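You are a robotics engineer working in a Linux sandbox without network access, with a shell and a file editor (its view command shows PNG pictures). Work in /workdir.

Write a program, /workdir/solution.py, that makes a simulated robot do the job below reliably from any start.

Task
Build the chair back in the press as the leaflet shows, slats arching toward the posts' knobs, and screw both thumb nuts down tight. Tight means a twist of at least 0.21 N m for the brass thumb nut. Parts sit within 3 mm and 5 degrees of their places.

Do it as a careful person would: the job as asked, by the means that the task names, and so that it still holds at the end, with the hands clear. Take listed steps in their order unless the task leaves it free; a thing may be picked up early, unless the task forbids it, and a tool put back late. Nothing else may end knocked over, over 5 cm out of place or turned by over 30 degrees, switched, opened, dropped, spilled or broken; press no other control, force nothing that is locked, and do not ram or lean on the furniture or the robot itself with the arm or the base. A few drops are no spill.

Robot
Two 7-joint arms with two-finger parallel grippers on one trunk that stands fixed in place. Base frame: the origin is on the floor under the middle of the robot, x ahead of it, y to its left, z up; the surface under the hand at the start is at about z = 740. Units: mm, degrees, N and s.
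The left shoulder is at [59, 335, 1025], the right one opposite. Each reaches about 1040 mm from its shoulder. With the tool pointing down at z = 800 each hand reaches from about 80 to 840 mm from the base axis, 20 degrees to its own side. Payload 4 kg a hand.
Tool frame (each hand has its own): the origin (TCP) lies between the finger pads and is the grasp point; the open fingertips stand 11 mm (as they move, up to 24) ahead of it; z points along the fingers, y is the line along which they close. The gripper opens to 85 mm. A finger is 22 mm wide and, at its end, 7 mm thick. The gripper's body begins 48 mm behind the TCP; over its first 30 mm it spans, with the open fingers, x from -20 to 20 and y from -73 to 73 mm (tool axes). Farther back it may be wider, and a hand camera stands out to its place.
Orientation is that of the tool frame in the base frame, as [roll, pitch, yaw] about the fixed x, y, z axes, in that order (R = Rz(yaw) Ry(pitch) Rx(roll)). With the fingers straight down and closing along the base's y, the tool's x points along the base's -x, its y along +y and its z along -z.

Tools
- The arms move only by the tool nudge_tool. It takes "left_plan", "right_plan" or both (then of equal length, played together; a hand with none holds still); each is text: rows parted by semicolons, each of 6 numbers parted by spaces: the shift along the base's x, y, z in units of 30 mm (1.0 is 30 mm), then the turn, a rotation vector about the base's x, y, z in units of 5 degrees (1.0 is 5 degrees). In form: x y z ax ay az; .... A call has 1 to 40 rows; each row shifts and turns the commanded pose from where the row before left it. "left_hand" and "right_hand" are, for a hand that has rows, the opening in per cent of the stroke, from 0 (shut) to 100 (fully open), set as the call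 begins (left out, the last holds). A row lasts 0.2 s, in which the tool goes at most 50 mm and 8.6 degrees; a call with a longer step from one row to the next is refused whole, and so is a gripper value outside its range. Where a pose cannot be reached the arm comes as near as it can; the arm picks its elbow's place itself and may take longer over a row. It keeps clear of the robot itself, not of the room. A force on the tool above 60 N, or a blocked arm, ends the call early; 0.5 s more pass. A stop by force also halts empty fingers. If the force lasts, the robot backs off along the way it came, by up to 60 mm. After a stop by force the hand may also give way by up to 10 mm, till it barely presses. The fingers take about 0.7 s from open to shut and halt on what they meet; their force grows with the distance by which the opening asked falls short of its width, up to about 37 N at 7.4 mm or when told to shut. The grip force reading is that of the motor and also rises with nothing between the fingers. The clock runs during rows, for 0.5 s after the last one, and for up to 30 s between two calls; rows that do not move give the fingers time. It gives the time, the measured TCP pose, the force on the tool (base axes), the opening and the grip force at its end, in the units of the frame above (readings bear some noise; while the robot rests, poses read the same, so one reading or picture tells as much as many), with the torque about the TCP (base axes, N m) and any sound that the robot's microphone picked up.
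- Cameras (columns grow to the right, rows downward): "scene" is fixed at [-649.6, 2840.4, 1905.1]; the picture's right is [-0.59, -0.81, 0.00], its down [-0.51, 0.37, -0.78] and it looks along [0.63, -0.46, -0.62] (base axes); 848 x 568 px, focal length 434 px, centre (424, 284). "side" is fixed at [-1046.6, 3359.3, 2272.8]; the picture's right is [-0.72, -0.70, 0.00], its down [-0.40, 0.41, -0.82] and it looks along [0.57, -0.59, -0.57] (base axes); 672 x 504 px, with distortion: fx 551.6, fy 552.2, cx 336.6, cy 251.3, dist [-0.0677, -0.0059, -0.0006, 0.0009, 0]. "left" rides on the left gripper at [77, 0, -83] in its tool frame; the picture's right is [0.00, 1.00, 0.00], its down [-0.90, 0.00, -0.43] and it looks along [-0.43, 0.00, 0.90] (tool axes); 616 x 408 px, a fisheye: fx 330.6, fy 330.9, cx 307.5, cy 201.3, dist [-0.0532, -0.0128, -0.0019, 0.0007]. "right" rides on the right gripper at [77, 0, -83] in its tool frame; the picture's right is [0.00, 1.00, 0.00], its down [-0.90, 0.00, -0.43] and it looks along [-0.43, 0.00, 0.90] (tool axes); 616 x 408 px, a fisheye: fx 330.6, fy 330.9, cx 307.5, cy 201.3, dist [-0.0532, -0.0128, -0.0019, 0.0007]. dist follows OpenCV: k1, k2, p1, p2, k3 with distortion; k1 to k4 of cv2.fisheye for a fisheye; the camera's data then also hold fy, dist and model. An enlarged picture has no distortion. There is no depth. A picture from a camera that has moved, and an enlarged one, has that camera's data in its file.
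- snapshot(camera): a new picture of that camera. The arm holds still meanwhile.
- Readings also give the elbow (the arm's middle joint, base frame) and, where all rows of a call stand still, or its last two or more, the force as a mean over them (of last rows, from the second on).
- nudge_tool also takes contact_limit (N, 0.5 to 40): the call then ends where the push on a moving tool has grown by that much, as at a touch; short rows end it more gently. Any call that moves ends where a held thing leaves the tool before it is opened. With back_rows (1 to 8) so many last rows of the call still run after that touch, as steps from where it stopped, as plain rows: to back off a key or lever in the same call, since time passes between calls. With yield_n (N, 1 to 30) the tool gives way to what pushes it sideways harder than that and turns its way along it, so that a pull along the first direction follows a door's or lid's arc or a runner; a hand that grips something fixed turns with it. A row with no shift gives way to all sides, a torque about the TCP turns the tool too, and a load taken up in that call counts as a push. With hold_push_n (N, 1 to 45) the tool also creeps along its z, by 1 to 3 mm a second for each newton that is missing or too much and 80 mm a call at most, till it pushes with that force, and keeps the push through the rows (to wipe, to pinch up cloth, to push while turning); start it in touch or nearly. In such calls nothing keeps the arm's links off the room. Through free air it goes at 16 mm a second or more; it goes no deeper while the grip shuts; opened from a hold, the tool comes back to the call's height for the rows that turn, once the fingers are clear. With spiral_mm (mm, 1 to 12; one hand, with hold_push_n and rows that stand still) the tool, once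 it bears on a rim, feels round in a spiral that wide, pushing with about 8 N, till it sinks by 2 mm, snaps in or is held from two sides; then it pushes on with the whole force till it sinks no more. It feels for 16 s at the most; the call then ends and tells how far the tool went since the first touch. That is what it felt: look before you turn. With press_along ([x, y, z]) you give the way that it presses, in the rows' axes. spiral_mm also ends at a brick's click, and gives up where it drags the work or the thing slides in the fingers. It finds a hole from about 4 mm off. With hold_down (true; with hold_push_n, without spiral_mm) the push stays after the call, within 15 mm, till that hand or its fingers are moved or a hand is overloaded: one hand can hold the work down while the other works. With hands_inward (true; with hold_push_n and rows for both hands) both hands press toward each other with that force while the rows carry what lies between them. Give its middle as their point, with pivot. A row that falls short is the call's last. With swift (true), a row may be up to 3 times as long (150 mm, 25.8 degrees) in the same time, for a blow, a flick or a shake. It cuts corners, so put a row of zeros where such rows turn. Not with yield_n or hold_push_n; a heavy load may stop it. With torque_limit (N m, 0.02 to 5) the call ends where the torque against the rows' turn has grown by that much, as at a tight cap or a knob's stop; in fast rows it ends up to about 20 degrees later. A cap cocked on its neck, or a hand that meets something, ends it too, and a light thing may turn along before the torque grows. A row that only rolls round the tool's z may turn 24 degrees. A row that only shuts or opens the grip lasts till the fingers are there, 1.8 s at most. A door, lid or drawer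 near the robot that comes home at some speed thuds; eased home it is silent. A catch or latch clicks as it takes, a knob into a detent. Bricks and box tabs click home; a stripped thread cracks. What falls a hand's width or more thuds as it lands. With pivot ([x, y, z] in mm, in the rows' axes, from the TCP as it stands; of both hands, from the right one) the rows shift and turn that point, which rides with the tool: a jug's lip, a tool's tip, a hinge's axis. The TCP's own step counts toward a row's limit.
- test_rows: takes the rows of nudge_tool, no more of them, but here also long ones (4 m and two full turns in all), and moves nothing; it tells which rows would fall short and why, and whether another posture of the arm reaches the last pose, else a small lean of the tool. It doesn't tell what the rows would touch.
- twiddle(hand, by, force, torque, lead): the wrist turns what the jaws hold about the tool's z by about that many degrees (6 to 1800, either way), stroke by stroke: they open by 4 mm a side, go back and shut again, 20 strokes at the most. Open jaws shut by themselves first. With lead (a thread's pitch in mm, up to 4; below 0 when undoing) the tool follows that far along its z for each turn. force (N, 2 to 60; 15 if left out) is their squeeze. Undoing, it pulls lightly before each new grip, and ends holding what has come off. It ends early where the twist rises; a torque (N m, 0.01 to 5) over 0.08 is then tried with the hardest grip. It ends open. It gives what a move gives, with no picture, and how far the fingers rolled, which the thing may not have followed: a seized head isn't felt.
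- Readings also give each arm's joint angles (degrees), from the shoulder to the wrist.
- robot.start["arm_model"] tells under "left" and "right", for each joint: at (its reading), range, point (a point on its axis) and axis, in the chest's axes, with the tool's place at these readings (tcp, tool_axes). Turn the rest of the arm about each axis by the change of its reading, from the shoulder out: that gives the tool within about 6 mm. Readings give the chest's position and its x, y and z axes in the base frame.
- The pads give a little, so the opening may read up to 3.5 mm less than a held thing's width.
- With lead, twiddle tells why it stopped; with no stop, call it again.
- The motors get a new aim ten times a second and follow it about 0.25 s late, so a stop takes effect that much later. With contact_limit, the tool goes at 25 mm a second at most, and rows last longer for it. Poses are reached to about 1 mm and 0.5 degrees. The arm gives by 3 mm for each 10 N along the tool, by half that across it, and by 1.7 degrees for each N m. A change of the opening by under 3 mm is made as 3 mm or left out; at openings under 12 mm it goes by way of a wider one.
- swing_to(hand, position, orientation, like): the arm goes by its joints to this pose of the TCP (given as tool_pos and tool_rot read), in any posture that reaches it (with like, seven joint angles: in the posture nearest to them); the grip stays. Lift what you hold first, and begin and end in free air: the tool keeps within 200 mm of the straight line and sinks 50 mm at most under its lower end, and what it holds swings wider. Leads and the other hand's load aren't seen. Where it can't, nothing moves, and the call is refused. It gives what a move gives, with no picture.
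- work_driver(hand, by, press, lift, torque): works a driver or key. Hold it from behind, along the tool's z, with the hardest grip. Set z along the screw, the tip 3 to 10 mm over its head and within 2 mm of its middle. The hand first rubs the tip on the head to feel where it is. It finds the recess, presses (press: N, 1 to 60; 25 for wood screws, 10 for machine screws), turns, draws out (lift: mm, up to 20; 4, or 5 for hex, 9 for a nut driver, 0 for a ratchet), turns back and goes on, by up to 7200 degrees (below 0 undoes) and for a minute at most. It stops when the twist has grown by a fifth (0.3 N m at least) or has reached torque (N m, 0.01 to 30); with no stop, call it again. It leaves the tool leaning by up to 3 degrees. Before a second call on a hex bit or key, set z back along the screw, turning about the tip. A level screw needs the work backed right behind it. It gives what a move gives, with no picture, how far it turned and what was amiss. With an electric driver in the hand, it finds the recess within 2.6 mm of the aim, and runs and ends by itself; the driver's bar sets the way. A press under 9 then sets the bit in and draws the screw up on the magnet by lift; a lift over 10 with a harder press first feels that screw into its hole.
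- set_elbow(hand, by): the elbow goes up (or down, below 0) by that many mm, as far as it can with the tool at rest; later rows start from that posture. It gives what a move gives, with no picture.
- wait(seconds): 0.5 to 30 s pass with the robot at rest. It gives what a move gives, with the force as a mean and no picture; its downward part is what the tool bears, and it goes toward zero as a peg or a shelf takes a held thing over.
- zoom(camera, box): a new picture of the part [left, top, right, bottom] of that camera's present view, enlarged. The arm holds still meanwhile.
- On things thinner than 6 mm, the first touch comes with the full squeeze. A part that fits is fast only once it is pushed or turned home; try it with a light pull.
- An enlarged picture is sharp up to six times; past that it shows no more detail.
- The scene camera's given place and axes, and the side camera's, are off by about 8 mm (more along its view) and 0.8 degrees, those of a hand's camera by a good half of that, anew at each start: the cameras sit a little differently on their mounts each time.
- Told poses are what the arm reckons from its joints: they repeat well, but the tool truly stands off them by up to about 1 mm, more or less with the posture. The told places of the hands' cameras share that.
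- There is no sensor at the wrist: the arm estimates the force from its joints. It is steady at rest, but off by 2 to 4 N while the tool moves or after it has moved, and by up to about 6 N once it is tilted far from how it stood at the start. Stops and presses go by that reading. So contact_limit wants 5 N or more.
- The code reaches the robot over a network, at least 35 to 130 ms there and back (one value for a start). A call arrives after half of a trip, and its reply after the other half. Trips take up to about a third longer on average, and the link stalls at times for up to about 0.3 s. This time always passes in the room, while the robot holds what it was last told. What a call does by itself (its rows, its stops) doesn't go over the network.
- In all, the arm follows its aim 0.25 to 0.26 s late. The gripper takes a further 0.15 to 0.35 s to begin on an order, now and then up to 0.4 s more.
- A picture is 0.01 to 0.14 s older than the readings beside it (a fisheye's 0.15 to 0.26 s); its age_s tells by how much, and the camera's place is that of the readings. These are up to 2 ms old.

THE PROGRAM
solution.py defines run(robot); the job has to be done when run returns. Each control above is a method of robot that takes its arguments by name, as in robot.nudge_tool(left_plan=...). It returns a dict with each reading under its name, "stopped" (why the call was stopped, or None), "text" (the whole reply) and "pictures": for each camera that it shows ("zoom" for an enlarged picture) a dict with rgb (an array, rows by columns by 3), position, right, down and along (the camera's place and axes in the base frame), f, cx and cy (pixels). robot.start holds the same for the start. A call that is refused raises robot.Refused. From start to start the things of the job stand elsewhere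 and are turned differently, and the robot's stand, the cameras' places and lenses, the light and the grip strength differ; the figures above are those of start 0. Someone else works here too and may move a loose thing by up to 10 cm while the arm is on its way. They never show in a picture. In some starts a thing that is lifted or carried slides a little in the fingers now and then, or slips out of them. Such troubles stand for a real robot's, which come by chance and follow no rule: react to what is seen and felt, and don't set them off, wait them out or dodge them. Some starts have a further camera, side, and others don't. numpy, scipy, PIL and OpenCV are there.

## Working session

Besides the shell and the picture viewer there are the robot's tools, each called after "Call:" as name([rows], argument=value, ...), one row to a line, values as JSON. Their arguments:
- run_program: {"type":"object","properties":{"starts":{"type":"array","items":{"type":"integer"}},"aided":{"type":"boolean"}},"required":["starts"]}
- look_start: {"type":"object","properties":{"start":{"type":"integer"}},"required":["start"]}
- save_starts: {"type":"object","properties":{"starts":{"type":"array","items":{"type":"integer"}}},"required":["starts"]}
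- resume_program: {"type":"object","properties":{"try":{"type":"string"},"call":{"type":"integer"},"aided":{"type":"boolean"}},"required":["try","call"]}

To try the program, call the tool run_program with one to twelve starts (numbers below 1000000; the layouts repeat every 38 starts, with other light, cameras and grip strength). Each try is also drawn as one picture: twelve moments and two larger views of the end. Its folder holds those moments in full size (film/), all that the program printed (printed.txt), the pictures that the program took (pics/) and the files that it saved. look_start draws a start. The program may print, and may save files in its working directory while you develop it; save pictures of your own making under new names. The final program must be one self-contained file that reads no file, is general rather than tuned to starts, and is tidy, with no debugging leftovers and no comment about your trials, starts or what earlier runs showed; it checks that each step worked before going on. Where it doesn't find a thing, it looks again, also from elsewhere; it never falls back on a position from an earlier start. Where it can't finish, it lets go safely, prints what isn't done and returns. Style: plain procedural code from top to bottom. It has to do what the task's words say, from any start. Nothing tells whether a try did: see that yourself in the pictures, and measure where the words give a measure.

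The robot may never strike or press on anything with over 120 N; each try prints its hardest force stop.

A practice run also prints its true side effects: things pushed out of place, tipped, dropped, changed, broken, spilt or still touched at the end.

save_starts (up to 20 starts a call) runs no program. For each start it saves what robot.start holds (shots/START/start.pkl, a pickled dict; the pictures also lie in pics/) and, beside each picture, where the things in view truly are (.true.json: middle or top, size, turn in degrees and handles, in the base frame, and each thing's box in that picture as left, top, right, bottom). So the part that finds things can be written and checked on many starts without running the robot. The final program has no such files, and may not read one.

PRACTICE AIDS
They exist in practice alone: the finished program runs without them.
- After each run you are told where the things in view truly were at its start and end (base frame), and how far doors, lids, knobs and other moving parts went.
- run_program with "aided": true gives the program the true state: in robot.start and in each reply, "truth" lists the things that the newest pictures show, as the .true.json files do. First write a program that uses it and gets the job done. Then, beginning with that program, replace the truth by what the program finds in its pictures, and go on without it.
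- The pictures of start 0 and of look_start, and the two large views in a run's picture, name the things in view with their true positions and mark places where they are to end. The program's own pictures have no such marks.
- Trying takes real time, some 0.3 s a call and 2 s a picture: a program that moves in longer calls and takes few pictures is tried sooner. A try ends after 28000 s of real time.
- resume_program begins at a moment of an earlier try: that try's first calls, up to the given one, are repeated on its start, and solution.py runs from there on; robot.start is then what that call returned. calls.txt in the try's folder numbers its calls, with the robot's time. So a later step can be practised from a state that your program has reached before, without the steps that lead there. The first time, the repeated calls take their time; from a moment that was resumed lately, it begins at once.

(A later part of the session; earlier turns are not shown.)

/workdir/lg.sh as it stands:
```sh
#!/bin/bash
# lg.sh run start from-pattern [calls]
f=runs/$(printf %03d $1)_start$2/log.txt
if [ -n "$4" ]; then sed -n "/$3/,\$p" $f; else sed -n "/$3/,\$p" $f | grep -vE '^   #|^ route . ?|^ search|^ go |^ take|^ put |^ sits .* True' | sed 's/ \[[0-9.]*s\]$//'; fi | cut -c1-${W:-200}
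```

```bash
cd /workdir && ls *.py *.sh; grep -l "state" *.py; cat x1.py; W=220 ./lg.sh 31 58 '=== rung' | sed -n '1,48p'
```

```text
cal1.py
col.py
col2.py
det1.py
devlib.py
devtruth.py
dimfit.py
dry.py
dryall.sh
dv.py
e1.py
e2.py
e3.py
e4.py
e5.py
e6.py
e7.py
e8.py
ed.py
exp.py
exp2.py
exp3.py
fing.py
fing2.py
fing3.py
fv.py
gaps.py
geo1.py
geo2.py
geo3.py
ik1.py
lf.py
lf2.py
lf3.py
lg.sh
mk.py
mm.py
mont.py
ov.py
rf.py
s1.py
solution.py
stk.py
t1.py
t2.py
t3.py
t4.py
t5.py
tmp1.py
vis.py
why.py
why2.py
x1.py
solution.py
PUSH=10
def run(robot):
    NOW.update(robot.start, robot=robot)
    try:
        find_press(); search()
        log('leaflet',ps(THINGS['leaflet']))
        P=THINGS['press']
        far=lambda k: max((n for n in NAMES if kind_of(n)==k),key=lambda n:THINGS[n][0,3])
        for n in ['bar',far('nut'),far('saddle')]:
            b=THINGS[n]; pl=plan_drag(n)
            if pl is None: print(n,'no plan'); continue
            try: drag(n)
            except Lost as e: search(e.args[0])
            print(n,pl[0],ps(pl[1][1]@turn(x=180)),pl[2],'->',gap(b,THINGS[n]).round(1))
    except Exception: print(traceback.format_exc()[-800:])
=== rung at call 69 clock 65 real 112 goal (753.1 48.9 851.0 y-90.1 t0.0)
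 choose_grasp rung 0 left cost 1.6 w10.5/26.5/26.5 pick (583.7 433.6 885.2 y-18.0 t25.0) place (750.2 50.6 918.2 y-30.1 t25.0)
 choose_grasp rung 1 left cost 1.4 w10.5/26.5/26.5 pick (635.9 415.7 885.2 y-3.0 t25.0) place (750.2 50.6 918.2 y-30.1 t25.0)
 choose_grasp rung 2 left cost 1.3 w10.5/26.5/26.5 pick (688.2 398.7 885.2 y-3.0 t25.0) place (750.2 50.6 918.2 y-30.1 t25.0)
  fit34 still_there rack l sure 0.68 ev 202 moved [ 0.1  2.1  0.   0.   0.  -0.1] -> (629.2 386.4 740.0 y-108.1 t0.0) true rack d[  1.2   1.4 -11. ] y-108.0 t0
  fit35 still_there rung 2 l sure 0.74 ev 13 moved [-0.3  0.3  0.   0.   0.  -0. ] -> (691.4 400.8 818.0 y-108.1 t0.0) true rung d[1.4 0.8 0. ] y-108.0 t0
 look_at right True cost 0.4
  fit36 bearings rung 2 l sure 0.80 ev 32 moved [1.7 2.1 0.1 0.  0.  0. ] -> (754.8 51.0 782.1 y0.0 t0.0) 
  fit37 bearings rung 2 r sure 0.75 ev 23 moved [ 1.1  1.   0.2  0.   0.  -0. ] -> (754.7 46.0 782.2 y-0.0 t0.0) 
  fit38 measure_hold rung 2 lr sure 0.85 ev 114 moved [-0.6  1.4 -0.6  0.1 -0.1  0. ] -> (720.9 50.6 897.2 y-30.1 t0.3) true rung d[ 0.9  0.6 -0.8] y-135.0 t0
  fit39 measure_hold rung 2 lr sure 0.64 ev 94 moved [ 0.4  0.8  0.8  0.3 -0.1  0. ] -> (754.9 51.5 851.2 y-30.1 t0.0) true rung d[0.9 0.5 0.2] y-135.0 t0
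  fit40 put rung 2 lr sure 0.70 ev 87 moved [-0.3  0.1 -0.  -0.1 -0.2  0.2] -> (754.6 51.1 851.1 y-29.9 t0.2) true rung d[1.6 1.1 0.1] y-135.0 t0
=== rung at call 95 clock 104 real 151 goal (753.2 108.9 851.0 y-90.1 t0.0)
 choose_grasp rung 0 left cost 0.8 w10.5/26.5/26.5 pick (584.6 432.5 885.2 y41.9 t25.0) place (750.3 110.6 918.2 y-30.1 t25.0)
 choose_grasp rung 1 left cost 0.6 w10.5/26.5/26.5 pick (636.1 416.9 885.2 y11.9 t25.0) place (750.3 110.6 918.2 y-30.1 t25.0)
  fit41 still_there rack l sure 0.76 ev 238 moved [-0.3  0.7  0.   0.   0.   0.3] -> (628.9 387.2 740.0 y-107.8 t0.0) true rack d[  0.9   2.2 -11. ] y-108.0 t0
  fit42 still_there rung 1 l sure 0.70 ev 12 moved [-0.3  0.3  0.   0.   0.  -0. ] -> (638.7 418.7 818.0 y-107.8 t0.0) true rung d[0.7 1.7 0. ] y-108.0 t0
 look_at right True cost 0.0
  fit43 bearings rung 1 l sure 0.78 ev 29 moved [ 1.7  1.8  0.1  0.   0.  -0. ] -> (754.8 110.6 782.1 y-0.0 t0.0) 
  fit44 bearings rung 1 r sure 0.51 ev 10 moved [ 0.7  0.3  0.   0.   0.  -0. ] -> (754.4 105.2 782.0 y-0.0 t0.0) 
  fit45 measure_hold rung 1 lr sure 0.83 ev 102 moved [-0.2  0.5 -0.1 -0.2  0.1  0. ] -> (721.0 109.7 898.0 y-30.0 t0.4) true rung d[ 1.  -0.3  0. ] y-150.0 t1
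  fit46 measure_hold rung 1 lr sure 0.53 ev 44 moved [-0.5  0.6 -0.8 -0.7 -0.8 -0. ] -> (754.8 110.6 850.3 y-30.1 t1.3) true rung d[ 0.8 -0.4 -0.7] y-150.0 t1
  fit47 measure_hold rung 1 lr sure 0.58 ev 47 moved [-0.3  1.6 -8.6 -0.5 -1.3  0. ] -> (754.9 111.7 842.5 y-30.1 t1.7) true rung d[ 0.9  0.7 -8.5] y-150.0 t1
 sits rung 1 False [ 0.1  1.1 -8.6 -0.5 -1.6  0. ]
 look_at right True cost 0.5
  fit48 bearings rung 1 l sure 0.75 ev 28 moved [ 1.7  2.3  0.1  0.   0.  -0. ] -> (754.9 111.1 782.1 y-0.0 t0.0) 
  fit49 bearings rung 1 r sure 0.84 ev 31 moved [ 0.6  0.6  0.2  0.   0.  -0. ] -> (754.2 105.5 782.2 y-0.0 t0.0) 
  fit50 measure_hold rung 1 lr sure 0.48 ev 86 moved [ 0.4 -0.7  0.7  0.4  0.6 -0. ] -> (721.7 108.2 898.8 y-30.1 t0.6) true rung d[ 0.7  1.2 -8.2] y-150.0 t2
  fit51 measure_hold rung 1 lr sure 0.84 ev 110 moved [ 0.6 -0.9  8.1  0.4  1.2  0. ] -> (721.8 108.0 906.2 y-30.0 t1.2) true rung d[ 0.8  1.  -0.8] y-150.0 t2
  fit52 measure_hold rung 1 lr sure 0.56 ev 97 moved [-0.   0.3  0.2  0.3  0.3  0. ] -> (755.3 111.3 850.9 y-30.2 t0.2) true rung d[ 1.3  0.3 -0.1] y-150.0 t1
  fit53 put rung 1 lr sure 0.64 ev 85 moved [-0.4  0.1  0.2 -0.1  0.2 -0.1] -> (754.6 111.2 851.3 y-30.2 t0.3) true rung d[1.6 0.2 0.3] y-150.0 t0
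=== rung at call 130 clock 146 real 194 goal (753.3 168.9 851.0 y-90.1 t0.0)
 choose_grasp rung 0 left cost 0.9 w10.5/26.5/26.5 pick (583.6 433.7 885.2 y27.2 t25.0) place (750.0 169.7 918.2 y-15.1 t25.0)
  fit54 still_there rack l sure 0.58 ev 152 moved [-0.2 -0.4  0.   0.   0.   0.3] -> (628.7 386.7 740.0 y-107.6 t0.0) true rack d[  0.7   1.7 -11. ] y-108.0 t0
  fit55 still_there rung 0 l sure 0.63 ev 10 moved [-0.1  0.2  0.   0.   0.  -0. ] -> (586.0 434.8 818.0 y-107.6 t0.0) true rung d[1.  0.8 0. ] y-108.0 t0
 look_at right True cost 0.0
  fit56 bearings rung 0 l sure 0.74 ev 34 moved [1.8 2.6 0.2 0.  0.  0. ] -> (755.1 171.5 782.2 y0.0 t0.0) 
  fit57 bearings rung 0 r sure 0.59 ev 17 moved [ 0.6  0.6  0.3  0.   0.  -0.1] -> (754.4 165.5 782.3 y-0.1 t0.0) 
  fit58 measure_hold rung 0 lr sure 0.76 ev 73 moved [ 0.3 -0.9  1.6 -0.3  0.1 -0. ] -> (721.7 167.7 899.5 y-15.0 t0.3) true rung d[ 1.7 -1.3  2.5] y-141.0 t0
  fit59 measure_hold rung 0 lr sure 0.45 ev 37 moved [-0.5  0.4 -0.3  0.3  0.7 -0. ] -> (755.5 170.9 867.0 y-15.1 t0.6) true rung d[ 1.5 -2.1  2. ] y-140.0 t1
  fit60 measure_hold rung 0 lr sure 0.48 ev 55 moved [ -1.    1.6 -11.6  -0.1  -1.    0. ] -> (755.0 172.2 855.7 y-15.0 t1.3) true rung d[ 1.  -0.8 -9.3] y-140.0 t1
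  fit61 put rung 0 lr sure 0.36 ev 18 moved [ 0.   1.6  0.5 -0.2 -0.4 -0. ] -> (755.1 173.0 851.7 y-15.1 t0.5) true rung d[ 2.1 63.   0.7] y-150.0 t0
=== slat at call 155 clock 176 real 221 goal (752.7 -136.4 851.0 y-90.1 t0.0)
 choose_grasp slat 0 left cost 7.6 w25/41/41 pick (556.5 375.2 895.3 y-17.6 t45.0) place (742.4 -136.4 928.3 y-0.1 t45.0)
 choose_grasp slat 1 left cost 5.5 w25/41/41 pick (609.0 358.6 895.3 y-17.6 t45.0) place (742.4 -136.4 928.3 y-0.1 t45.0)
 choose_grasp slat 2 left cost 5.2 w25/41/41 pick (661.4 342.0 895.3 y-17.6 t45.0) place (742.4 -136.4 928.3 y-0.1 t45.0)
  fit62 still_there rack l sure 0.69 ev 187 moved [ 0.3  0.2  0.   0.   0.  -0.3] -> (628.9 386.9 740.0 y-107.9 t0.0) true rack d[  0.9   1.9 -11. ] y-108.0 t0
  fit63 still_there slat 2 l sure 0.60 ev 50 moved [0.6 0.5 0.  0.  0.  0.1] -> (671.8 339.3 818.0 y-107.8 t0.0) true slat d[1.8 2.3 0. ] y-108.0 t0
```

```bash
cd /workdir && python3 fv.py 31:58:56 31:58:57 31:58:58 31:58:59 && W=200 ./lg.sh 31 58 '=== rung at call 130' 1 | sed -E 's/J \[[^]]*\]//; s/STOP.*/STOP/' | grep '^   #' | sed -n '4,18p'
```

```text
   #135 153s nudge l [566.5, 424.5, 926.0] [-179.9, -25.0, 27.2] F [0.6, -1.6, -0.6] T [0.13, -0.04, 0.22] w 26.4   
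   #136 156s nudge l [583.5, 432.9, 885.5] [-179.9, -25.0, 27.3] F [0.3, -2.2, -0.5] T [0.27, 0.04, 0.12] w 26.4  {'contact_limit': 10} 
   #137 157s nudge l [583.5, 432.9, 885.5] [-179.9, -25.0, 27.3] F [0.3, -2.3, -0.4] T [0.27, 0.04, 0.11] w 10.8  {'left_hand': 0.0} 
   #138 158s nudge l [582.8, 433.4, 935.5] [-179.9, -25.0, 27.3] F [-0.5, -0.4, -2.5] T [-0.1, -0.27, 0.07] w 10.8   
   #139 160s swing l [608.6, 400.1, 1112.8] [169.0, -28.0, 34.8] F [1.4, -1.9, -2.1] T [0.2, 0.03, 0.15] w 10.8   
   #140 163s swing l [718.1, 169.3, 965.2] [180.0, -25.0, -15.1] F [1.3, 0.4, -0.9] T [-0.19, 0.05, 0.0] w 10.8   
   #141 164s nudge l [718.1, 169.5, 965.2] [180.0, -25.0, -15.0] F [1.2, 0.4, -0.8] T [-0.18, 0.04, 0.0] w 10.8   
   #142 167s swing r [724.4, -81.3, 901.8] [-158.7, -32.4, 13.9] F [0.3, -1.5, -3.0] T [0.42, -0.28, 0.34] w 85.1   
   #143 167s nudge r [724.2, -81.6, 901.8] [-158.7, -32.4, 14.0] F [0.5, -1.0, -2.5] T [0.29, -0.22, 0.27] w 85.1   
   #146 169s nudge l [751.7, 172.8, 938.4] [-179.5, -25.1, -15.2] F [-0.1, -0.8, -1.6] T [0.16, -0.21, 0.17] w 10.8   
   #147 170s nudge l [751.6, 172.9, 939.9] [-179.5, -25.1, -15.2] F [0.4, -0.8, -2.2] T [0.19, -0.12, 0.18] w 10.8   
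   #148 171s nudge l [751.3, 172.7, 938.6] [-180.0, -24.8, -15.0] F [1.1, -2.3, -0.3] T [0.31, 0.01, 0.21] w 10.8   
   #149 173s nudge l [752.1, 172.6, 932.9] [179.9, -25.3, -15.0] F [1.3, -0.9, 0.8] T [0.03, -0.03, 0.14] w 10.8  {'contact_limit': 8} STOP
   #152 174s nudge l [751.2, 172.9, 933.1] [-179.8, -24.8, -15.1] F [1.8, -0.8, 0.8] T [0.07, 0.0, 0.02] w 26.4  {'left_hand': 31.18} 
   #153 176s nudge l [722.0, 181.1, 995.7] [-179.8, -24.8, -15.1] F [2.1, 0.2, -0.7] T [-0.11, 0.07, -0.1] w 26.4   
```

View /workdir/v/a.png

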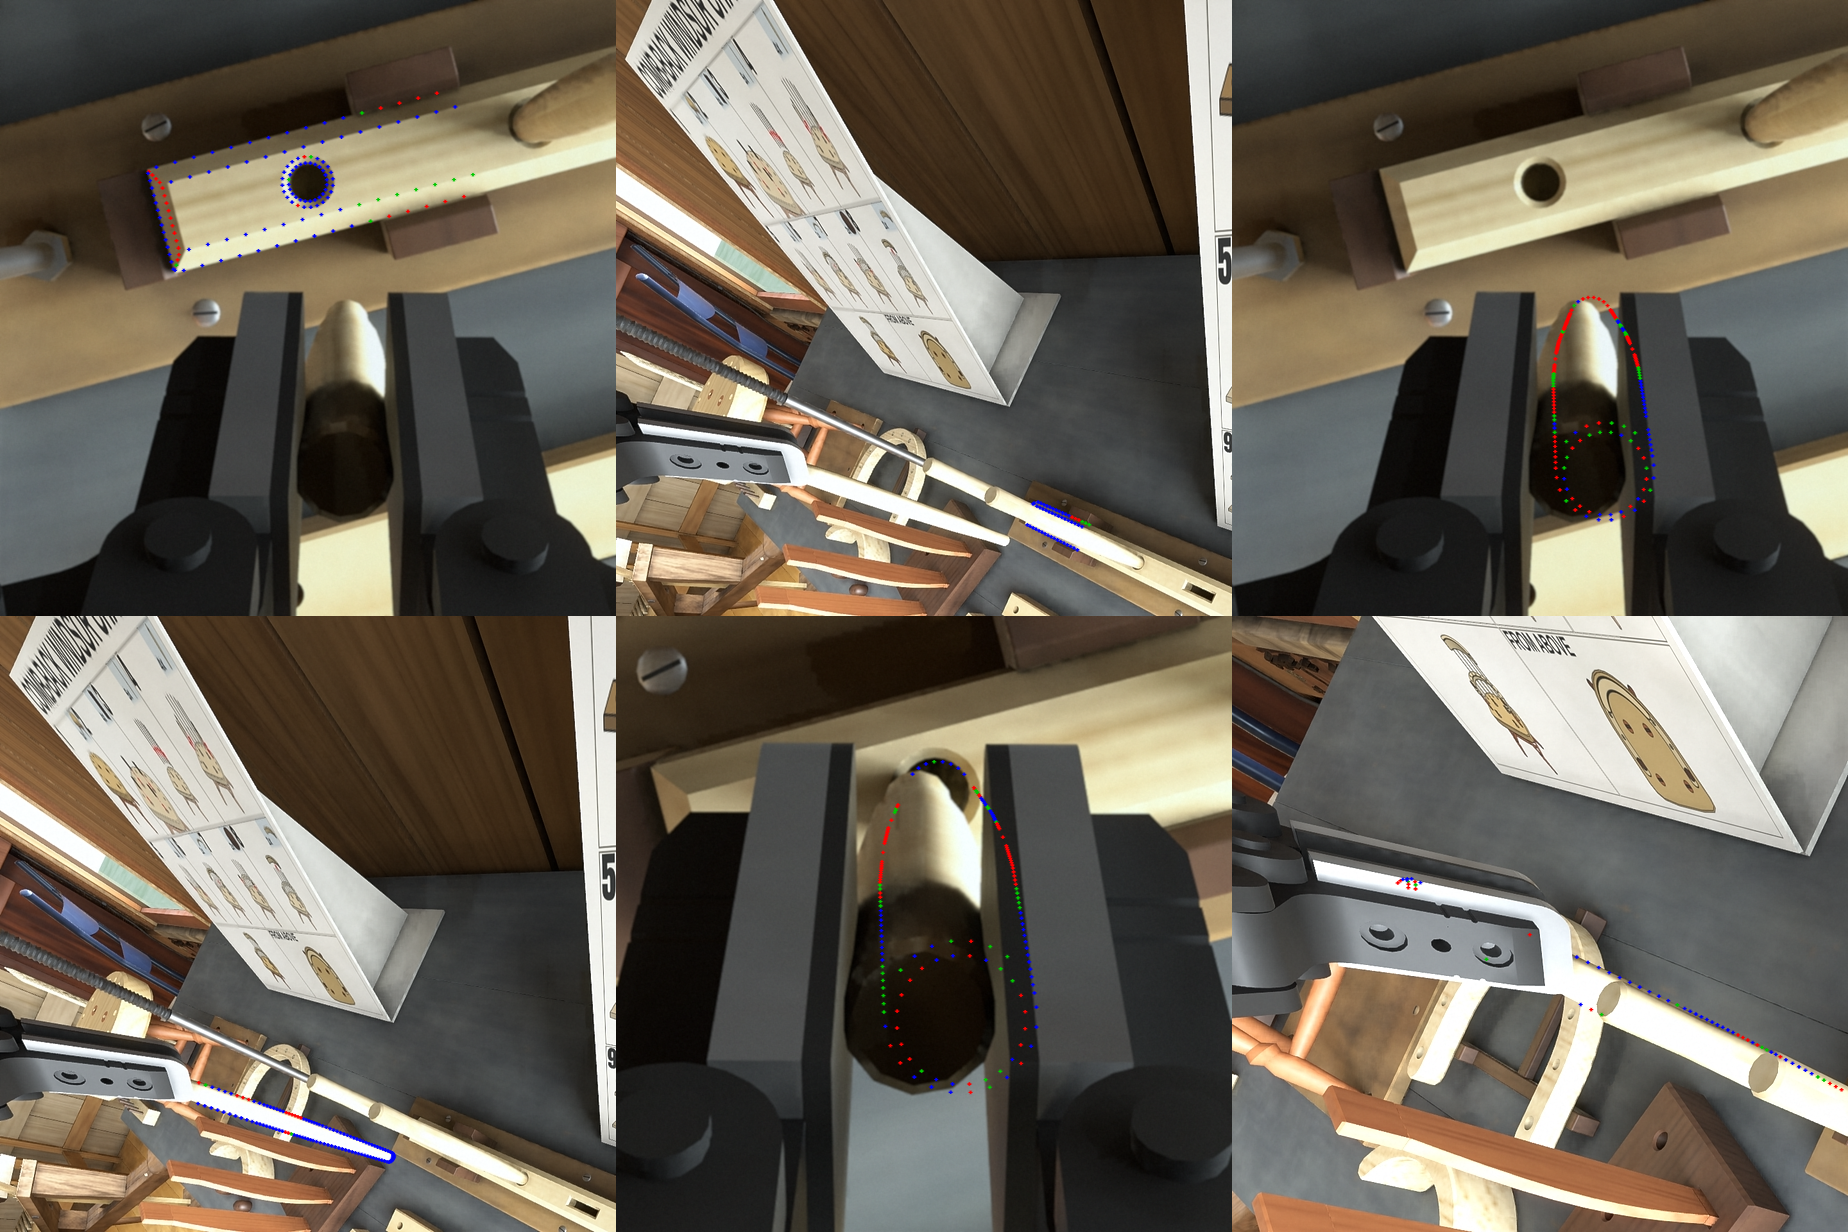

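```bash
cd /workdir && W=190 ./lg.sh 31 58 '=== saddle' | head -12; echo; W=250 ./lg.sh 31 48 '=== post' 1 | sed -E 's/STOP.*/STOP/' | sed -n '12,30p'; echo; W=190 ./lg.sh 31 48 '=== washer' | grep -vE 'stroke False|choose' | head -64
```

```text
=== saddle at call 298 clock 380 real 427 goal (753.2 138.9 934.0 y89.9 t0.0)
 choose_grasp saddle 0 none
 choose_grasp saddle 1 none
 plan_drag right (789.2 -389.7 797.6 y0.0 t170.0) [ 0. 28.  0.]
  !! take raised Lost(array([ 789.15, -361.65,  797.59]), 'the saddle lies where it cannot be gripped')
 look_at right True cost 0.1
 spot saddle 0.84(786 -371 9) 0.56(779 -239 0)
  fit98 recognise saddle 0 r sure 0.84 ev 60 moved [-1.5 -0.4  0.   0.   0.   4.5] -> (785.1 -372.1 752.0 y14.5 t0.0) true saddle d[ 0.1 -1.1  0. ] y14.0 t0
 choose_grasp saddle 0 none
 choose_grasp saddle 1 none
 plan_drag right (623.4 -381.7 796.2 y0.0 t180.0) [ 0. 28.  0.]
  !! take raised Lost(array([ 623.37, -353.75,  796.22]), 'the saddle lies where it cannot be gripped')

 look_at right True cost 0.0 [1.4s]
   #47 52s nudge l [391.5, 30.1, 836.0] [-179.8, -9.8, 90.7] F [-1.3, 1.8, 0.0] T [-0.08, 0.26, -0.06] w 43.9 J [85, 57, 73, 97, -48, 72, -92] {'left_hand': 51.76} 
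  fit24 still_there post 1 r sure 0.73 ev 101 moved [ 0.1 -0.3  0.   0.   0.  -0. ] -> (390.9 55.4 754.0 y90.8 t0.0) true post d[ 0.9 -0.6  0. ] y91.0 t0 [0.0s]
  fit25 still_there post 1 ll sure 0.84 ev 153 moved [-0.2  1.2  0.  -0.   0.  -0.1] -> (390.7 56.6 754.0 y90.7 t0.0) true post d[0.7 0.6 0. ] y91.0 t0 [0.2s]
   #51 53s nudge l [391.3, 35.1, 810.7] [-179.8, -9.8, 90.7] F [-0.7, 0.6, 1.1] T [0.03, -0.06, 0.04] w 43.9 J [85, 59, 71, 99, -50, 69, -90]  
   #52 54s nudge l [390.9, 35.9, 811.6] [179.8, -10.1, 90.7] F [-0.1, 0.8, 0.1] T [0.08, 0.01, -0.03] w 43.9 J [85, 59, 71, 99, -50, 68, -91]  
   #53 55s nudge l [390.9, 36.0, 811.4] [179.8, -10.2, 90.7] F [0.0, 0.9, -0.1] T [0.09, 0.0, -0.02] w 43.9 J [85, 59, 71, 99, -50, 68, -91]  
   #54 58s nudge l [391.0, 43.3, 767.3] [179.8, -10.2, 90.7] F [-1.5, 0.4, -0.5] T [-0.04, -0.02, -0.11] w 43.9 J [83, 63, 68, 102, -54, 64, -88] {'contact_limit': 10} 
   #55 59s nudge l [390.9, 43.4, 767.3] [179.9, -10.2, 90.7] F [-2.4, 0.1, -0.4] T [-0.01, 0.0, -0.05] w 28.1 J [83, 63, 68, 102, -54, 64, -88] {'left_hand': 0.0} 
   #56 60s nudge l [390.5, 43.2, 817.6] [179.8, -10.2, 90.7] F [-1.4, -1.0, -3.0] T [0.29, -0.04, -0.15] w 28.1 J [85, 58, 71, 100, -49, 68, -90]  
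 take  [24.9s]
 route left 2 [0.5s]
   #57 65s swing l [387.7, 118.2, 1150.3] [163.0, 45.8, 72.1] F [1.6, 0.7, -1.0] T [0.36, 0.48, -0.42] w 28.1 J [54, -1, 58, 107, -48, 77, -62]  
   #58 76s swing l [120.5, 283.5, 1359.9] [90.6, 11.3, 23.7] F [2.8, 4.4, -0.9] T [0.49, 0.38, -0.75] w 28.1 J [-173, 43, -122, 111, -55, 112, -15]  
   #59 80s swing l [401.8, 402.2, 1153.3] [119.0, -15.1, -7.7] F [2.0, 1.6, -1.2] T [0.08, 0.56, -0.4] w 28.1 J [-83, 53, -86, 81, -8, 93, 16]  
   #60 84s swing l [600.0, 225.1, 946.5] [161.8, -11.6, -53.0] F [-6.8, 4.3, 3.1] T [0.31, -0.15, 0.07] w 28.1 J [-24, 55, -61, 64, 25, 81, 29]  STOP
  !! go raised Trouble('stopped (left hand): the force on the tool passed its limit at 60 N (the readings are from after the stop); the commanded pose is now the measured one')
  !! put raised Trouble('stopped (left hand): the force on the tool passed its limit at 60 N (the readings are from after the stop); the commanded pose is now the measured one')
   #61 85s nudge l [600.6, 223.3, 994.8] [161.3, -11.5, -53.5] F [-0.6, -0.9, -3.4] T [0.16, 0.23, -0.38] w 28.1 J [-23, 53, -61, 58, 22, 88, 30]  

=== washer at call 427 clock 561 real 581 goal (653.3 249.4 967.5 y-0.1 t0.0)
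  fit123 still_there rest l sure 0.60 ev 115 moved [ 1.   0.2  0.   0.   0.  -0.1] -> (565.1 -360.0 740.0 y-81.0 t0.0) true rest d[ 1.1  0.  -7. ] y-81.0 t0
  fit124 still_there washer 0 l sure 0.89 ev 48 moved [ 0.1  0.1  0.   0.   0.  -0.1] -> (559.7 -325.3 756.5 y-81.0 t0.0) true washer d[1.7 0.7 0.5] y-81.0 t0
  fit125 bearings washer 0 l sure 0.78 ev 12 moved [ 0.9  1.2  0.   0.   0.  -0. ] -> (654.1 250.5 976.5 y-0.0 t0.0) 
  fit126 measure_hold washer 0 l sure 0.58 ev 40 moved [ 0.4  1.1  0.3 -0.2 -0.3  0. ] -> (676.7 227.6 1021.5 y-44.9 t0.5) true washer d[1.7 0.6 0.5] y-114.0 t1
  fit127 measure_hold washer 0 l sure 0.57 ev 33 moved [ 0.4  0.3 -0.3 -0.1 -0.2  0. ] -> (654.6 251.1 975.6 y-45.2 t0.3) true washer d[1.6 1.1 0.6] y-114.0 t0
  fit128 put washer 0 l sure 0.90 ev 46 moved [ 0.1  0.2  0.9  0.5  0.2 -0.1] -> (654.2 250.7 968.4 y-45.2 t0.5) true washer d[ 1.2 -0.3  1.4] y-111.0 t0
=== washer at call 449 clock 599 real 609 goal (652.3 -230.6 967.5 y-0.1 t0.0)
  fit129 still_there rest r sure 0.64 ev 89 moved [-1.7  1.2  0.   0.   0.  -0.5] -> (563.4 -358.8 740.0 y-81.4 t0.0) true rest d[-0.6  0.2 -7. ] y-81.0 t0
  fit130 still_there washer 1 r sure 0.89 ev 48 moved [-0.   0.1  0.   0.   0.   0.1] -> (568.6 -393.3 756.5 y-81.3 t0.0) true washer d[-0.4 -0.3  0.5] y-81.0 t0
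  fit131 bearings washer 1 r sure 0.80 ev 13 moved [ 0.3  0.2  0.   0.   0.  -0. ] -> (652.6 -230.4 976.5 y-0.0 t0.0) 
  fit132 measure_hold washer 1 r sure 0.54 ev 32 moved [-3.7 -1.1 -0.7 -0.7  2.7 -0. ] -> (648.5 -264.0 1020.3 y14.8 t2.9) true washer d[-0.5  0.  -0.7] y-55.0 t0
  fit133 measure_hold washer 1 r sure 0.56 ev 38 moved [-4.7 -1.4 -3.1 -1.6  6.2 -0. ] -> (647.5 -264.2 1017.9 y14.8 t6.5) true washer d[-1.5 -0.2 -3.1] y-55.0 t0
  fit134 measure_hold washer 1 r sure 0.55 ev 33 moved [-0.2  0.2 -0.  -0.1  0.5  0. ] -> (652.0 -230.2 975.5 y14.7 t0.5) true washer d[-2.  -0.2 -3.5] y-55.0 t6
  fit135 put washer 1 r sure 0.91 ev 46 moved [ 0.4 -0.6  0.4 -0.1 -0.1 -0. ] -> (653.0 -231.0 967.9 y14.9 t0.2) true washer d[-1.  -0.   0.9] y-52.0 t0
=== nut at call 470 clock 628 real 632 goal (653.3 249.4 983.4 y-0.1 t0.0)
  fit136 still_there nut 0 l sure 0.68 ev 56 moved [ 0.8 -0.1  0.   0.   0.  -2.4] -> (477.3 -380.0 747.5 y-102.4 t0.0) true nut d[1.3 0.  0.5] y108.0 t0
  fit137 bearings nut 0 l sure 0.77 ev 12 moved [1.2 0.1 0.  0.  0.  0. ] -> (654.4 249.5 975.9 y0.0 t0.0) 
  fit138 measure_hold nut 0 l sure 0.68 ev 58 moved [ 1.2 -0.6  0.8 -1.2 -0.4  0.1] -> (631.7 271.4 1027.6 y-89.9 t1.1) true nut d[ 0.7 -0.6  0.6] y121.0 t1
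  fit139 measure_hold nut 0 l sure 0.68 ev 57 moved [ 0.1  0.4  0.2  0.  -0.   0. ] -> (654.4 250.1 984.4 y-90.0 t0.1) true nut d[1.4 0.1 1.4] y121.0 t0
  fit140 put nut 0 l sure 0.90 ev 82 moved [-0.   0.1 -0.  -2.4 -1.2  0.5] -> (654.4 249.6 983.4 y-89.6 t2.7) true nut d[ 1.4 -0.4  0.4] y121.0 t0
 plan_strokes {'hand': 'left', 'stroke': [15, 30, 120], 'sunk': 0.0}
  fit141 measure_nut nut 0 l sure 0.76 ev 70 moved [ 1.   1.6  0.7 -0.  -0.   0.8] -> (654.3 251.0 984.1 y-89.3 t0.0) true nut d[1.3 1.  1.1] y121.0 t0
 measure_nut sunk 0.00
  fit142 measure_nut nut 0 l sure 0.72 ev 67 moved [ 0.1  0.5  0.1 -0.  -0.   0.1] -> (654.4 251.5 981.7 y-89.3 t0.0) true nut d[1.4 1.5 0.7] y121.0 t0
 measure_nut sunk 2.37
  fit143 measure_nut nut 0 l sure 0.73 ev 68 moved [-0.1 -0.4  0.  -0.  -0.   1.7] -> (654.3 251.1 979.2 y-87.5 t0.0) true nut d[1.3 1.1 1.2] y122.0 t0
 measure_nut sunk 4.85
  fit144 measure_nut nut 0 l sure 0.72 ev 65 moved [-0.1 -0.2  0.2 -0.  -0.   1.5] -> (654.2 250.9 977.8 y-86.0 t0.0) true nut d[1.2 0.9 0.8] y4.0 t0
 measure_nut sunk 6.33
 screw 
=== nut at call 568 clock 843 real 774 goal (652.3 -230.6 983.4 y-0.1 t0.0)
  fit145 still_there nut 1 r sure 0.94 ev 66 moved [-1.3 -0.1  0.   0.   0.   1.7] -> (680.7 -307.0 747.5 y-85.2 t0.0) true nut d[-1.3  0.   0.5] y-85.0 t0
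  fit146 bearings nut 1 r sure 0.62 ev 10 moved [ 0.   0.3  0.   0.   0.  -0. ] -> (652.3 -230.3 975.9 y-0.0 t0.0) 
  fit147 measure_hold nut 1 r sure 0.70 ev 78 moved [ 0.2 -0.3 -1.5 -0.7  2.6 -0. ] -> (652.4 -262.9 1024.8 y-0.0 t2.6) true nut d[-1.6  0.1 -1.2] y-90.0 t1
  fit148 measure_hold nut 1 r sure 0.71 ev 77 moved [-0.1  0.2 -0.1  0.   0.1 -0. ] -> (652.0 -230.0 994.0 y-0.1 t0.1) true nut d[-1.  0. -1.] y-90.0 t3
 sits nut 1 False [-0.3  0.4 10.6  0.   0.1 -0. ]
  fit149 bearings nut 1 r sure 0.64 ev 11 moved [ 0.1  0.4  0.   0.   0.  -0. ] -> (652.4 -230.2 975.9 y-0.0 t0.0) 
  fit150 measure_hold nut 1 r sure 0.70 ev 80 moved [ 0.3  0.2  0.1  0.   0.  -0. ] -> (652.7 -262.8 1027.0 y-0.1 t0.1) true nut d[-1.3  0.2 -1. ] y-90.0 t3
  fit151 measure_hold nut 1 r sure 0.70 ev 79 moved [-0.1 -0.   0.9 -0.5  1.8  0. ] -> (652.1 -230.2 982.7 y-0.1 t1.9) true nut d[-0.9 -0.2 -1.3] y-90.0 t0
  fit152 put nut 1 r sure 0.93 ev 66 moved [ 0.   0.  -0.2 -0.1  0.1  0.1] -> (652.4 -230.2 983.3 y-0.0 t0.1) true nut d[-0.6 -0.2 -0.7] y-90.0 t0
 plan_strokes {'hand': 'right', 'stroke': [15, 60, 120], 'sunk': 0.0}
  fit153 measure_nut nut 1 r sure 0.66 ev 54 moved [ 0.4  0.5  0.   0.  -0.  -0.2] -> (652.7 -230.1 983.4 y-0.3 t0.0) true nut d[-0.3 -0.1 -0.6] y-90.0 t0
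 measure_nut sunk 0.00
  fit154 measure_nut nut 1 r sure 0.65 ev 53 moved [ 0.  -0.2  0.3  0.  -0.  -0.4] -> (652.7 -230.3 981.2 y-0.7 t0.0) true nut d[-0.3 -0.3  0.2] y-90.0 t0
 measure_nut sunk 2.20
  fit155 measure_nut nut 1 r sure 0.65 ev 52 moved [ 0.2  0.2 -0.1 -0.   0.   0.1] -> (652.9 -230.2 978.7 y-0.6 t0.0) true nut d[-0.1 -0.2 -0.3] y-91.0 t0
 measure_nut sunk 4.76
  fit156 measure_nut nut 1 r sure 0.67 ev 54 moved [-0.4  0.1 -0.2  0.  -0.  -1.3] -> (652.5 -230.1 976.8 y-1.9 t0.0) true nut d[-0.5 -0.1 -0.2] y149.0 t0
 measure_nut sunk 6.65
 stroke True False
  fit157 measure_nut nut 1 r sure 0.69 ev 57 moved [ 0.1 -0.   0.3 -0.   0.   0.5] -> (652.7 -230.1 976.6 y-1.4 t0.0) true nut d[-0.3 -0.1  0.6] y29.0 t0
 measure_nut sunk 6.78
 stroke True False
  fit158 measure_nut nut 1 r sure 0.68 ev 55 moved [ 0.1  0.   0.   0.  -0.  -0.1] -> (652.8 -230.0 976.2 y-1.4 t0.0) true nut d[-0.2 -0.   0.2] y-91.0 t0
 measure_nut sunk 7.19
 stroke True False
  fit159 measure_nut nut 1 r sure 0.69 ev 57 moved [ 0.3 -0.5 -0.1  0.  -0.  -0. ] -> (653.1 -230.5 975.7 y-1.4 t0.0) true nut d[ 0.1 -0.5 -0.3] y149.0 t0
 measure_nut sunk 7.68
 stroke True False
  fit160 measure_nut nut 1 r sure 0.68 ev 58 moved [-0.   0.2  0.2  0.  -0.  -7.1] -> (653.1 -230.3 975.6 y-8.5 t0.0) true nut d[ 0.1 -0.3  0.6] y48.0 t0
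 measure_nut sunk 7.85
 stroke True False
  fit161 measure_nut nut 1 r sure 0.64 ev 49 moved [-0.2  0.  -0.1  0.  -0.  -6.1] -> (652.9 -230.3 975.0 y-14.6 t0.0) true nut d[-0.1 -0.3  0. ] y38.0 t0
```

```bash
cd /workdir && c(){ sed -E 's/STOP.*left the tool.*/LEFT/; s/STOP.*/STOP/; s/ F \[[^]]*\] T \[[^]]*\]//; s/J \[[^]]*\]//; s/ \[[0-9.]*s\]$//' | grep -vE 'route|^ go|choose'; }; sed -n '128,160p;246,257p' runs/031_start42/log.txt | c | cut -c1-190; echo; sed -n '552,572p;600,618p' runs/031_start44/log.txt | c | cut -c1-190
```

```text
   #84 91s nudge l [658.0, 349.2, 884.8] [179.8, -34.9, -29.5] w 26.7  {'contact_limit': 10} 
   #85 92s nudge l [657.8, 349.3, 884.9] [179.8, -34.9, -29.5] w 10.8  {'left_hand': 0.0} 
   #86 94s nudge l [657.6, 349.5, 934.8] [179.8, -34.9, -29.5] w 10.8   
 take 
   #87 99s swing r [321.1, -328.2, 1270.9] [-179.8, -29.9, 0.1] w 43.5   
   #88 100s nudge r [321.5, -328.0, 1270.9] [-179.8, -29.8, 0.1] w 43.5   
   #89 102s swing l [679.9, 19.6, 991.1] [167.5, -40.8, -56.2] w 10.8   
   #90 103s swing l [728.6, 26.0, 964.7] [-179.8, -34.8, -60.3] w 10.8   
   #91 104s nudge l [728.5, 25.9, 964.7] [-179.9, -34.9, -60.3] w 10.8   
   #92 108s swing r [563.3, -121.4, 929.7] [-150.7, 11.4, -61.3] w 43.5   
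   #93 109s nudge r [563.3, -121.6, 930.2] [-150.6, 11.4, -61.3] w 43.5   
   #94 110s nudge r [563.3, -121.7, 930.2] [-150.6, 11.4, -61.3] w 85.3  {'right_hand': 100.0} 
 look_at right True cost 0.1
  fit39 bearings rung 2 l sure 0.78 ev 20 moved [0.6 0.2 0.1 0.  0.  0. ] -> (754.2 -0.8 782.1 y0.0 t0.0) 
  fit40 bearings rung 2 r sure 0.77 ev 24 moved [-1.6  1.3  0.1  0.   0.  -0. ] -> (752.5 -3.6 782.1 y-0.0 t0.0) 
  fit41 measure_hold rung 2 lr sure 0.62 ev 70 moved [ 0.5  0.1 -0.4 -0.2 -0.2  0. ] -> (731.4 22.0 897.4 y-60.2 t0.2) true rung d[ 1.4 -1.  -0.6] y-150.0 t0
   #97 112s nudge l [751.5, 3.4, 939.7] [-179.9, -34.9, -60.3] w 10.8   
   #98 113s nudge l [751.8, 2.4, 941.0] [179.5, -34.9, -59.9] w 10.8   
   #99 114s nudge l [751.3, 3.5, 939.9] [-179.8, -34.4, -59.8] w 10.8   
   #100 116s nudge l [751.9, 2.8, 918.1] [-179.8, -34.5, -59.8] w 10.8  {'contact_limit': 8} 
  fit42 measure_hold rung 2 lr sure 0.32 ev 70 moved [ 0.4 -0.   1.   0.3  0.2  0. ] -> (755.1 -0.7 851.8 y-59.7 t0.7) true rung d[ 1.1 -0.7  0.8] y-150.0 t0
  fit43 measure_hold rung 2 lr sure 0.23 ev 69 moved [ 0.3 -0.2  1.6  0.3  0.2  0. ] -> (755.1 -0.8 852.4 y-59.7 t0.7) true rung d[ 1.1 -0.8  1.4] y-150.0 t0
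  !! put raised Trouble('cannot make out how the rung sits in the hand')
   #103 117s nudge l [751.6, 3.2, 966.7] [-179.8, -34.4, -59.8] w 10.8   
   #104 119s swing l [694.5, 176.2, 1001.2] [176.4, -31.5, -44.0] w 10.8   
   #105 121s swing l [658.0, 349.5, 934.7] [179.9, -35.1, -29.5] w 10.8   
   #106 122s nudge l [658.0, 349.3, 934.8] [179.9, -35.0, -29.5] w 10.8   
   #159 190s nudge l [538.3, 383.9, 948.8] [-179.9, -25.0, 30.2] w 26.5  {'left_hand': 31.18} 
  fit59 still_there rack l sure 0.73 ev 199 moved [ 0.1  0.1  0.   0.   0.  -0. ] -> (598.2 345.2 740.0 y-119.7 t0.0) true rack d[  2.2   0.2 -11. ] y-120.0 t0
  fit60 still_there rung 0 l sure 0.70 ev 12 moved [-0.   0.1  0.   0.   0.  -0. ] -> (566.7 401.0 818.0 y-119.7 t0.0) true rung d[1.7 0.  0. ] y-120.0 t0
   #161 192s nudge l [546.9, 389.9, 926.1] [-179.9, -25.0, 30.2] w 26.5   
   #162 194s nudge l [563.5, 400.0, 885.5] [-179.9, -25.0, 30.2] w 26.5  {'contact_limit': 10} 
   #163 195s nudge l [563.5, 400.1, 885.6] [-179.9, -25.0, 30.2] w 10.4  {'left_hand': 0.0} 
   #164 197s nudge l [563.5, 400.5, 935.8] [-179.9, -25.0, 30.2] w 10.4   
 take 
   #165 198s swing l [582.5, 391.6, 1073.7] [178.3, -34.1, 22.9] w 0.0   LEFT
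  !! go raised Trouble('stopped (left hand): the held thing left the tool; the commanded pose is now the measured one')

  fit109 still_there bar rr sure 0.65 ev 89 moved [-1.4 -1.7  0.   0.   0.   0. ] -> (563.2 -49.0 750.0 y87.7 t0.0) true bar d[-0.8 -4.   0. ] y-92.0 t0
   #361 448s nudge r [562.2, -79.5, 807.3] [180.0, 30.2, -92.5] w 46.1   
   #362 450s nudge r [562.7, -56.3, 768.3] [180.0, 30.2, -92.4] w 46.1  {'contact_limit': 10} 
   #363 452s nudge r [562.6, -56.4, 768.3] [180.0, 30.2, -92.5] w 29.9  {'right_hand': 0.0} 
   #364 453s nudge r [562.2, -56.4, 818.5] [180.0, 30.1, -92.4] w 29.9   
 take 
   #365 456s swing r [543.3, -46.1, 839.1] [177.2, 30.1, -92.9] w 0.0   LEFT
  !! go raised Trouble('stopped (right hand): the held thing left the tool; the commanded pose is now the measured one')
  !! put raised Trouble('stopped (right hand): the held thing left the tool; the commanded pose is now the measured one')
   #366 457s nudge r [544.8, -48.6, 836.8] [177.2, 29.9, -93.0] w 46.4  {'right_hand': 54.12} 
   #367 458s nudge r [546.1, -84.0, 897.5] [177.2, 29.9, -93.0] w 46.4   
 put_back 
   #368 462s swing r [444.0, -27.3, 1056.8] [-160.3, -21.8, -13.5] w 46.4   
   #369 462s nudge r [443.9, -27.1, 1056.8] [-160.3, -21.7, -13.5] w 46.4   
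   #370 464s nudge r [443.9, -27.1, 1056.8] [-160.3, -21.7, -13.5] w 85.3  {'right_hand': 100.0} 
 look_at right True cost 0.1
 spot bar 0.88(550 -43 87) 0.61(555 -18 87)
  fit110 recognise bar rr sure 0.51 ev 116 moved [-0.6  1.4  0.   0.   0.   0.1] -> (550.2 -42.2 750.0 y87.1 t0.0) true bar d[-0.8 -0.2  0. ] y-93.0 t0
 search 
   #394 499s nudge l [684.5, -29.4, 1046.2] [179.7, -39.9, -89.5] w 29.9   
   #395 503s swing r [404.8, -336.5, 1123.6] [175.5, -49.0, -20.5] w 85.3   
   #396 503s nudge r [404.9, -336.3, 1124.0] [175.5, -49.0, -20.5] w 85.3   
 look_at right True cost 0.7
  fit113 bearings bar ll sure 0.50 ev 9 moved [-0.7  0.2  0.   0.   0.  -0. ] -> (652.4 -39.3 946.0 y-0.0 t0.0) 
  fit114 bearings bar r sure 0.60 ev 122 moved [-1.5 -1.   0.4  0.   0.  -0.2] -> (665.5 -300.5 946.4 y-0.2 t0.0) 
  fit115 measure_hold bar llr sure 0.41 ev 25 moved [ 0.4  0.1 -1.9 -0.1 -0.   0.1] -> (684.8 -39.5 1027.0 y-89.6 t0.2) true bar d[ 0.8  1.5 -1. ] y-90.0 t0
  fit116 measure_hold bar llr sure 0.41 ev 56 moved [-0.8  0.  -1.  -0.2  0.  -0. ] -> (683.7 -39.6 1027.9 y-89.7 t0.2) true bar d[-0.3  1.4 -0.1] y-90.0 t0
   #400 505s nudge l [653.4, -28.7, 1021.9] [179.8, -39.9, -90.1] w 29.9   
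   #401 506s nudge l [653.2, -29.7, 1022.7] [-179.9, -39.8, -89.9] w 29.9   
   #402 507s nudge l [653.0, -28.8, 1022.0] [-179.9, -39.8, -89.9] w 29.9   
   #403 510s nudge l [652.9, -29.0, 973.6] [-179.9, -39.9, -90.0] w 29.9  {'contact_limit': 8} 
  fit117 measure_hold bar llr sure 0.29 ev 66 moved [-0.1  0.5  0.2 -0.1  0.1  0. ] -> (652.0 -38.7 955.6 y-89.9 t0.2) true bar d[-1.   1.3 -0.4] y-90.0 t0
  fit118 measure_hold bar llr sure 0.27 ev 65 moved [-0.1  0.8  0.2 -0.1  0.1  0. ] -> (652.0 -38.3 955.6 y-89.9 t0.2) true bar d[-1.   1.7 -0.4] y-90.0 t0
  !! put raised Trouble('cannot make out how the bar sits in the hand')
   #407 512s nudge l [653.1, -28.3, 1022.4] [-179.9, -39.7, -89.9] w 29.9   
```

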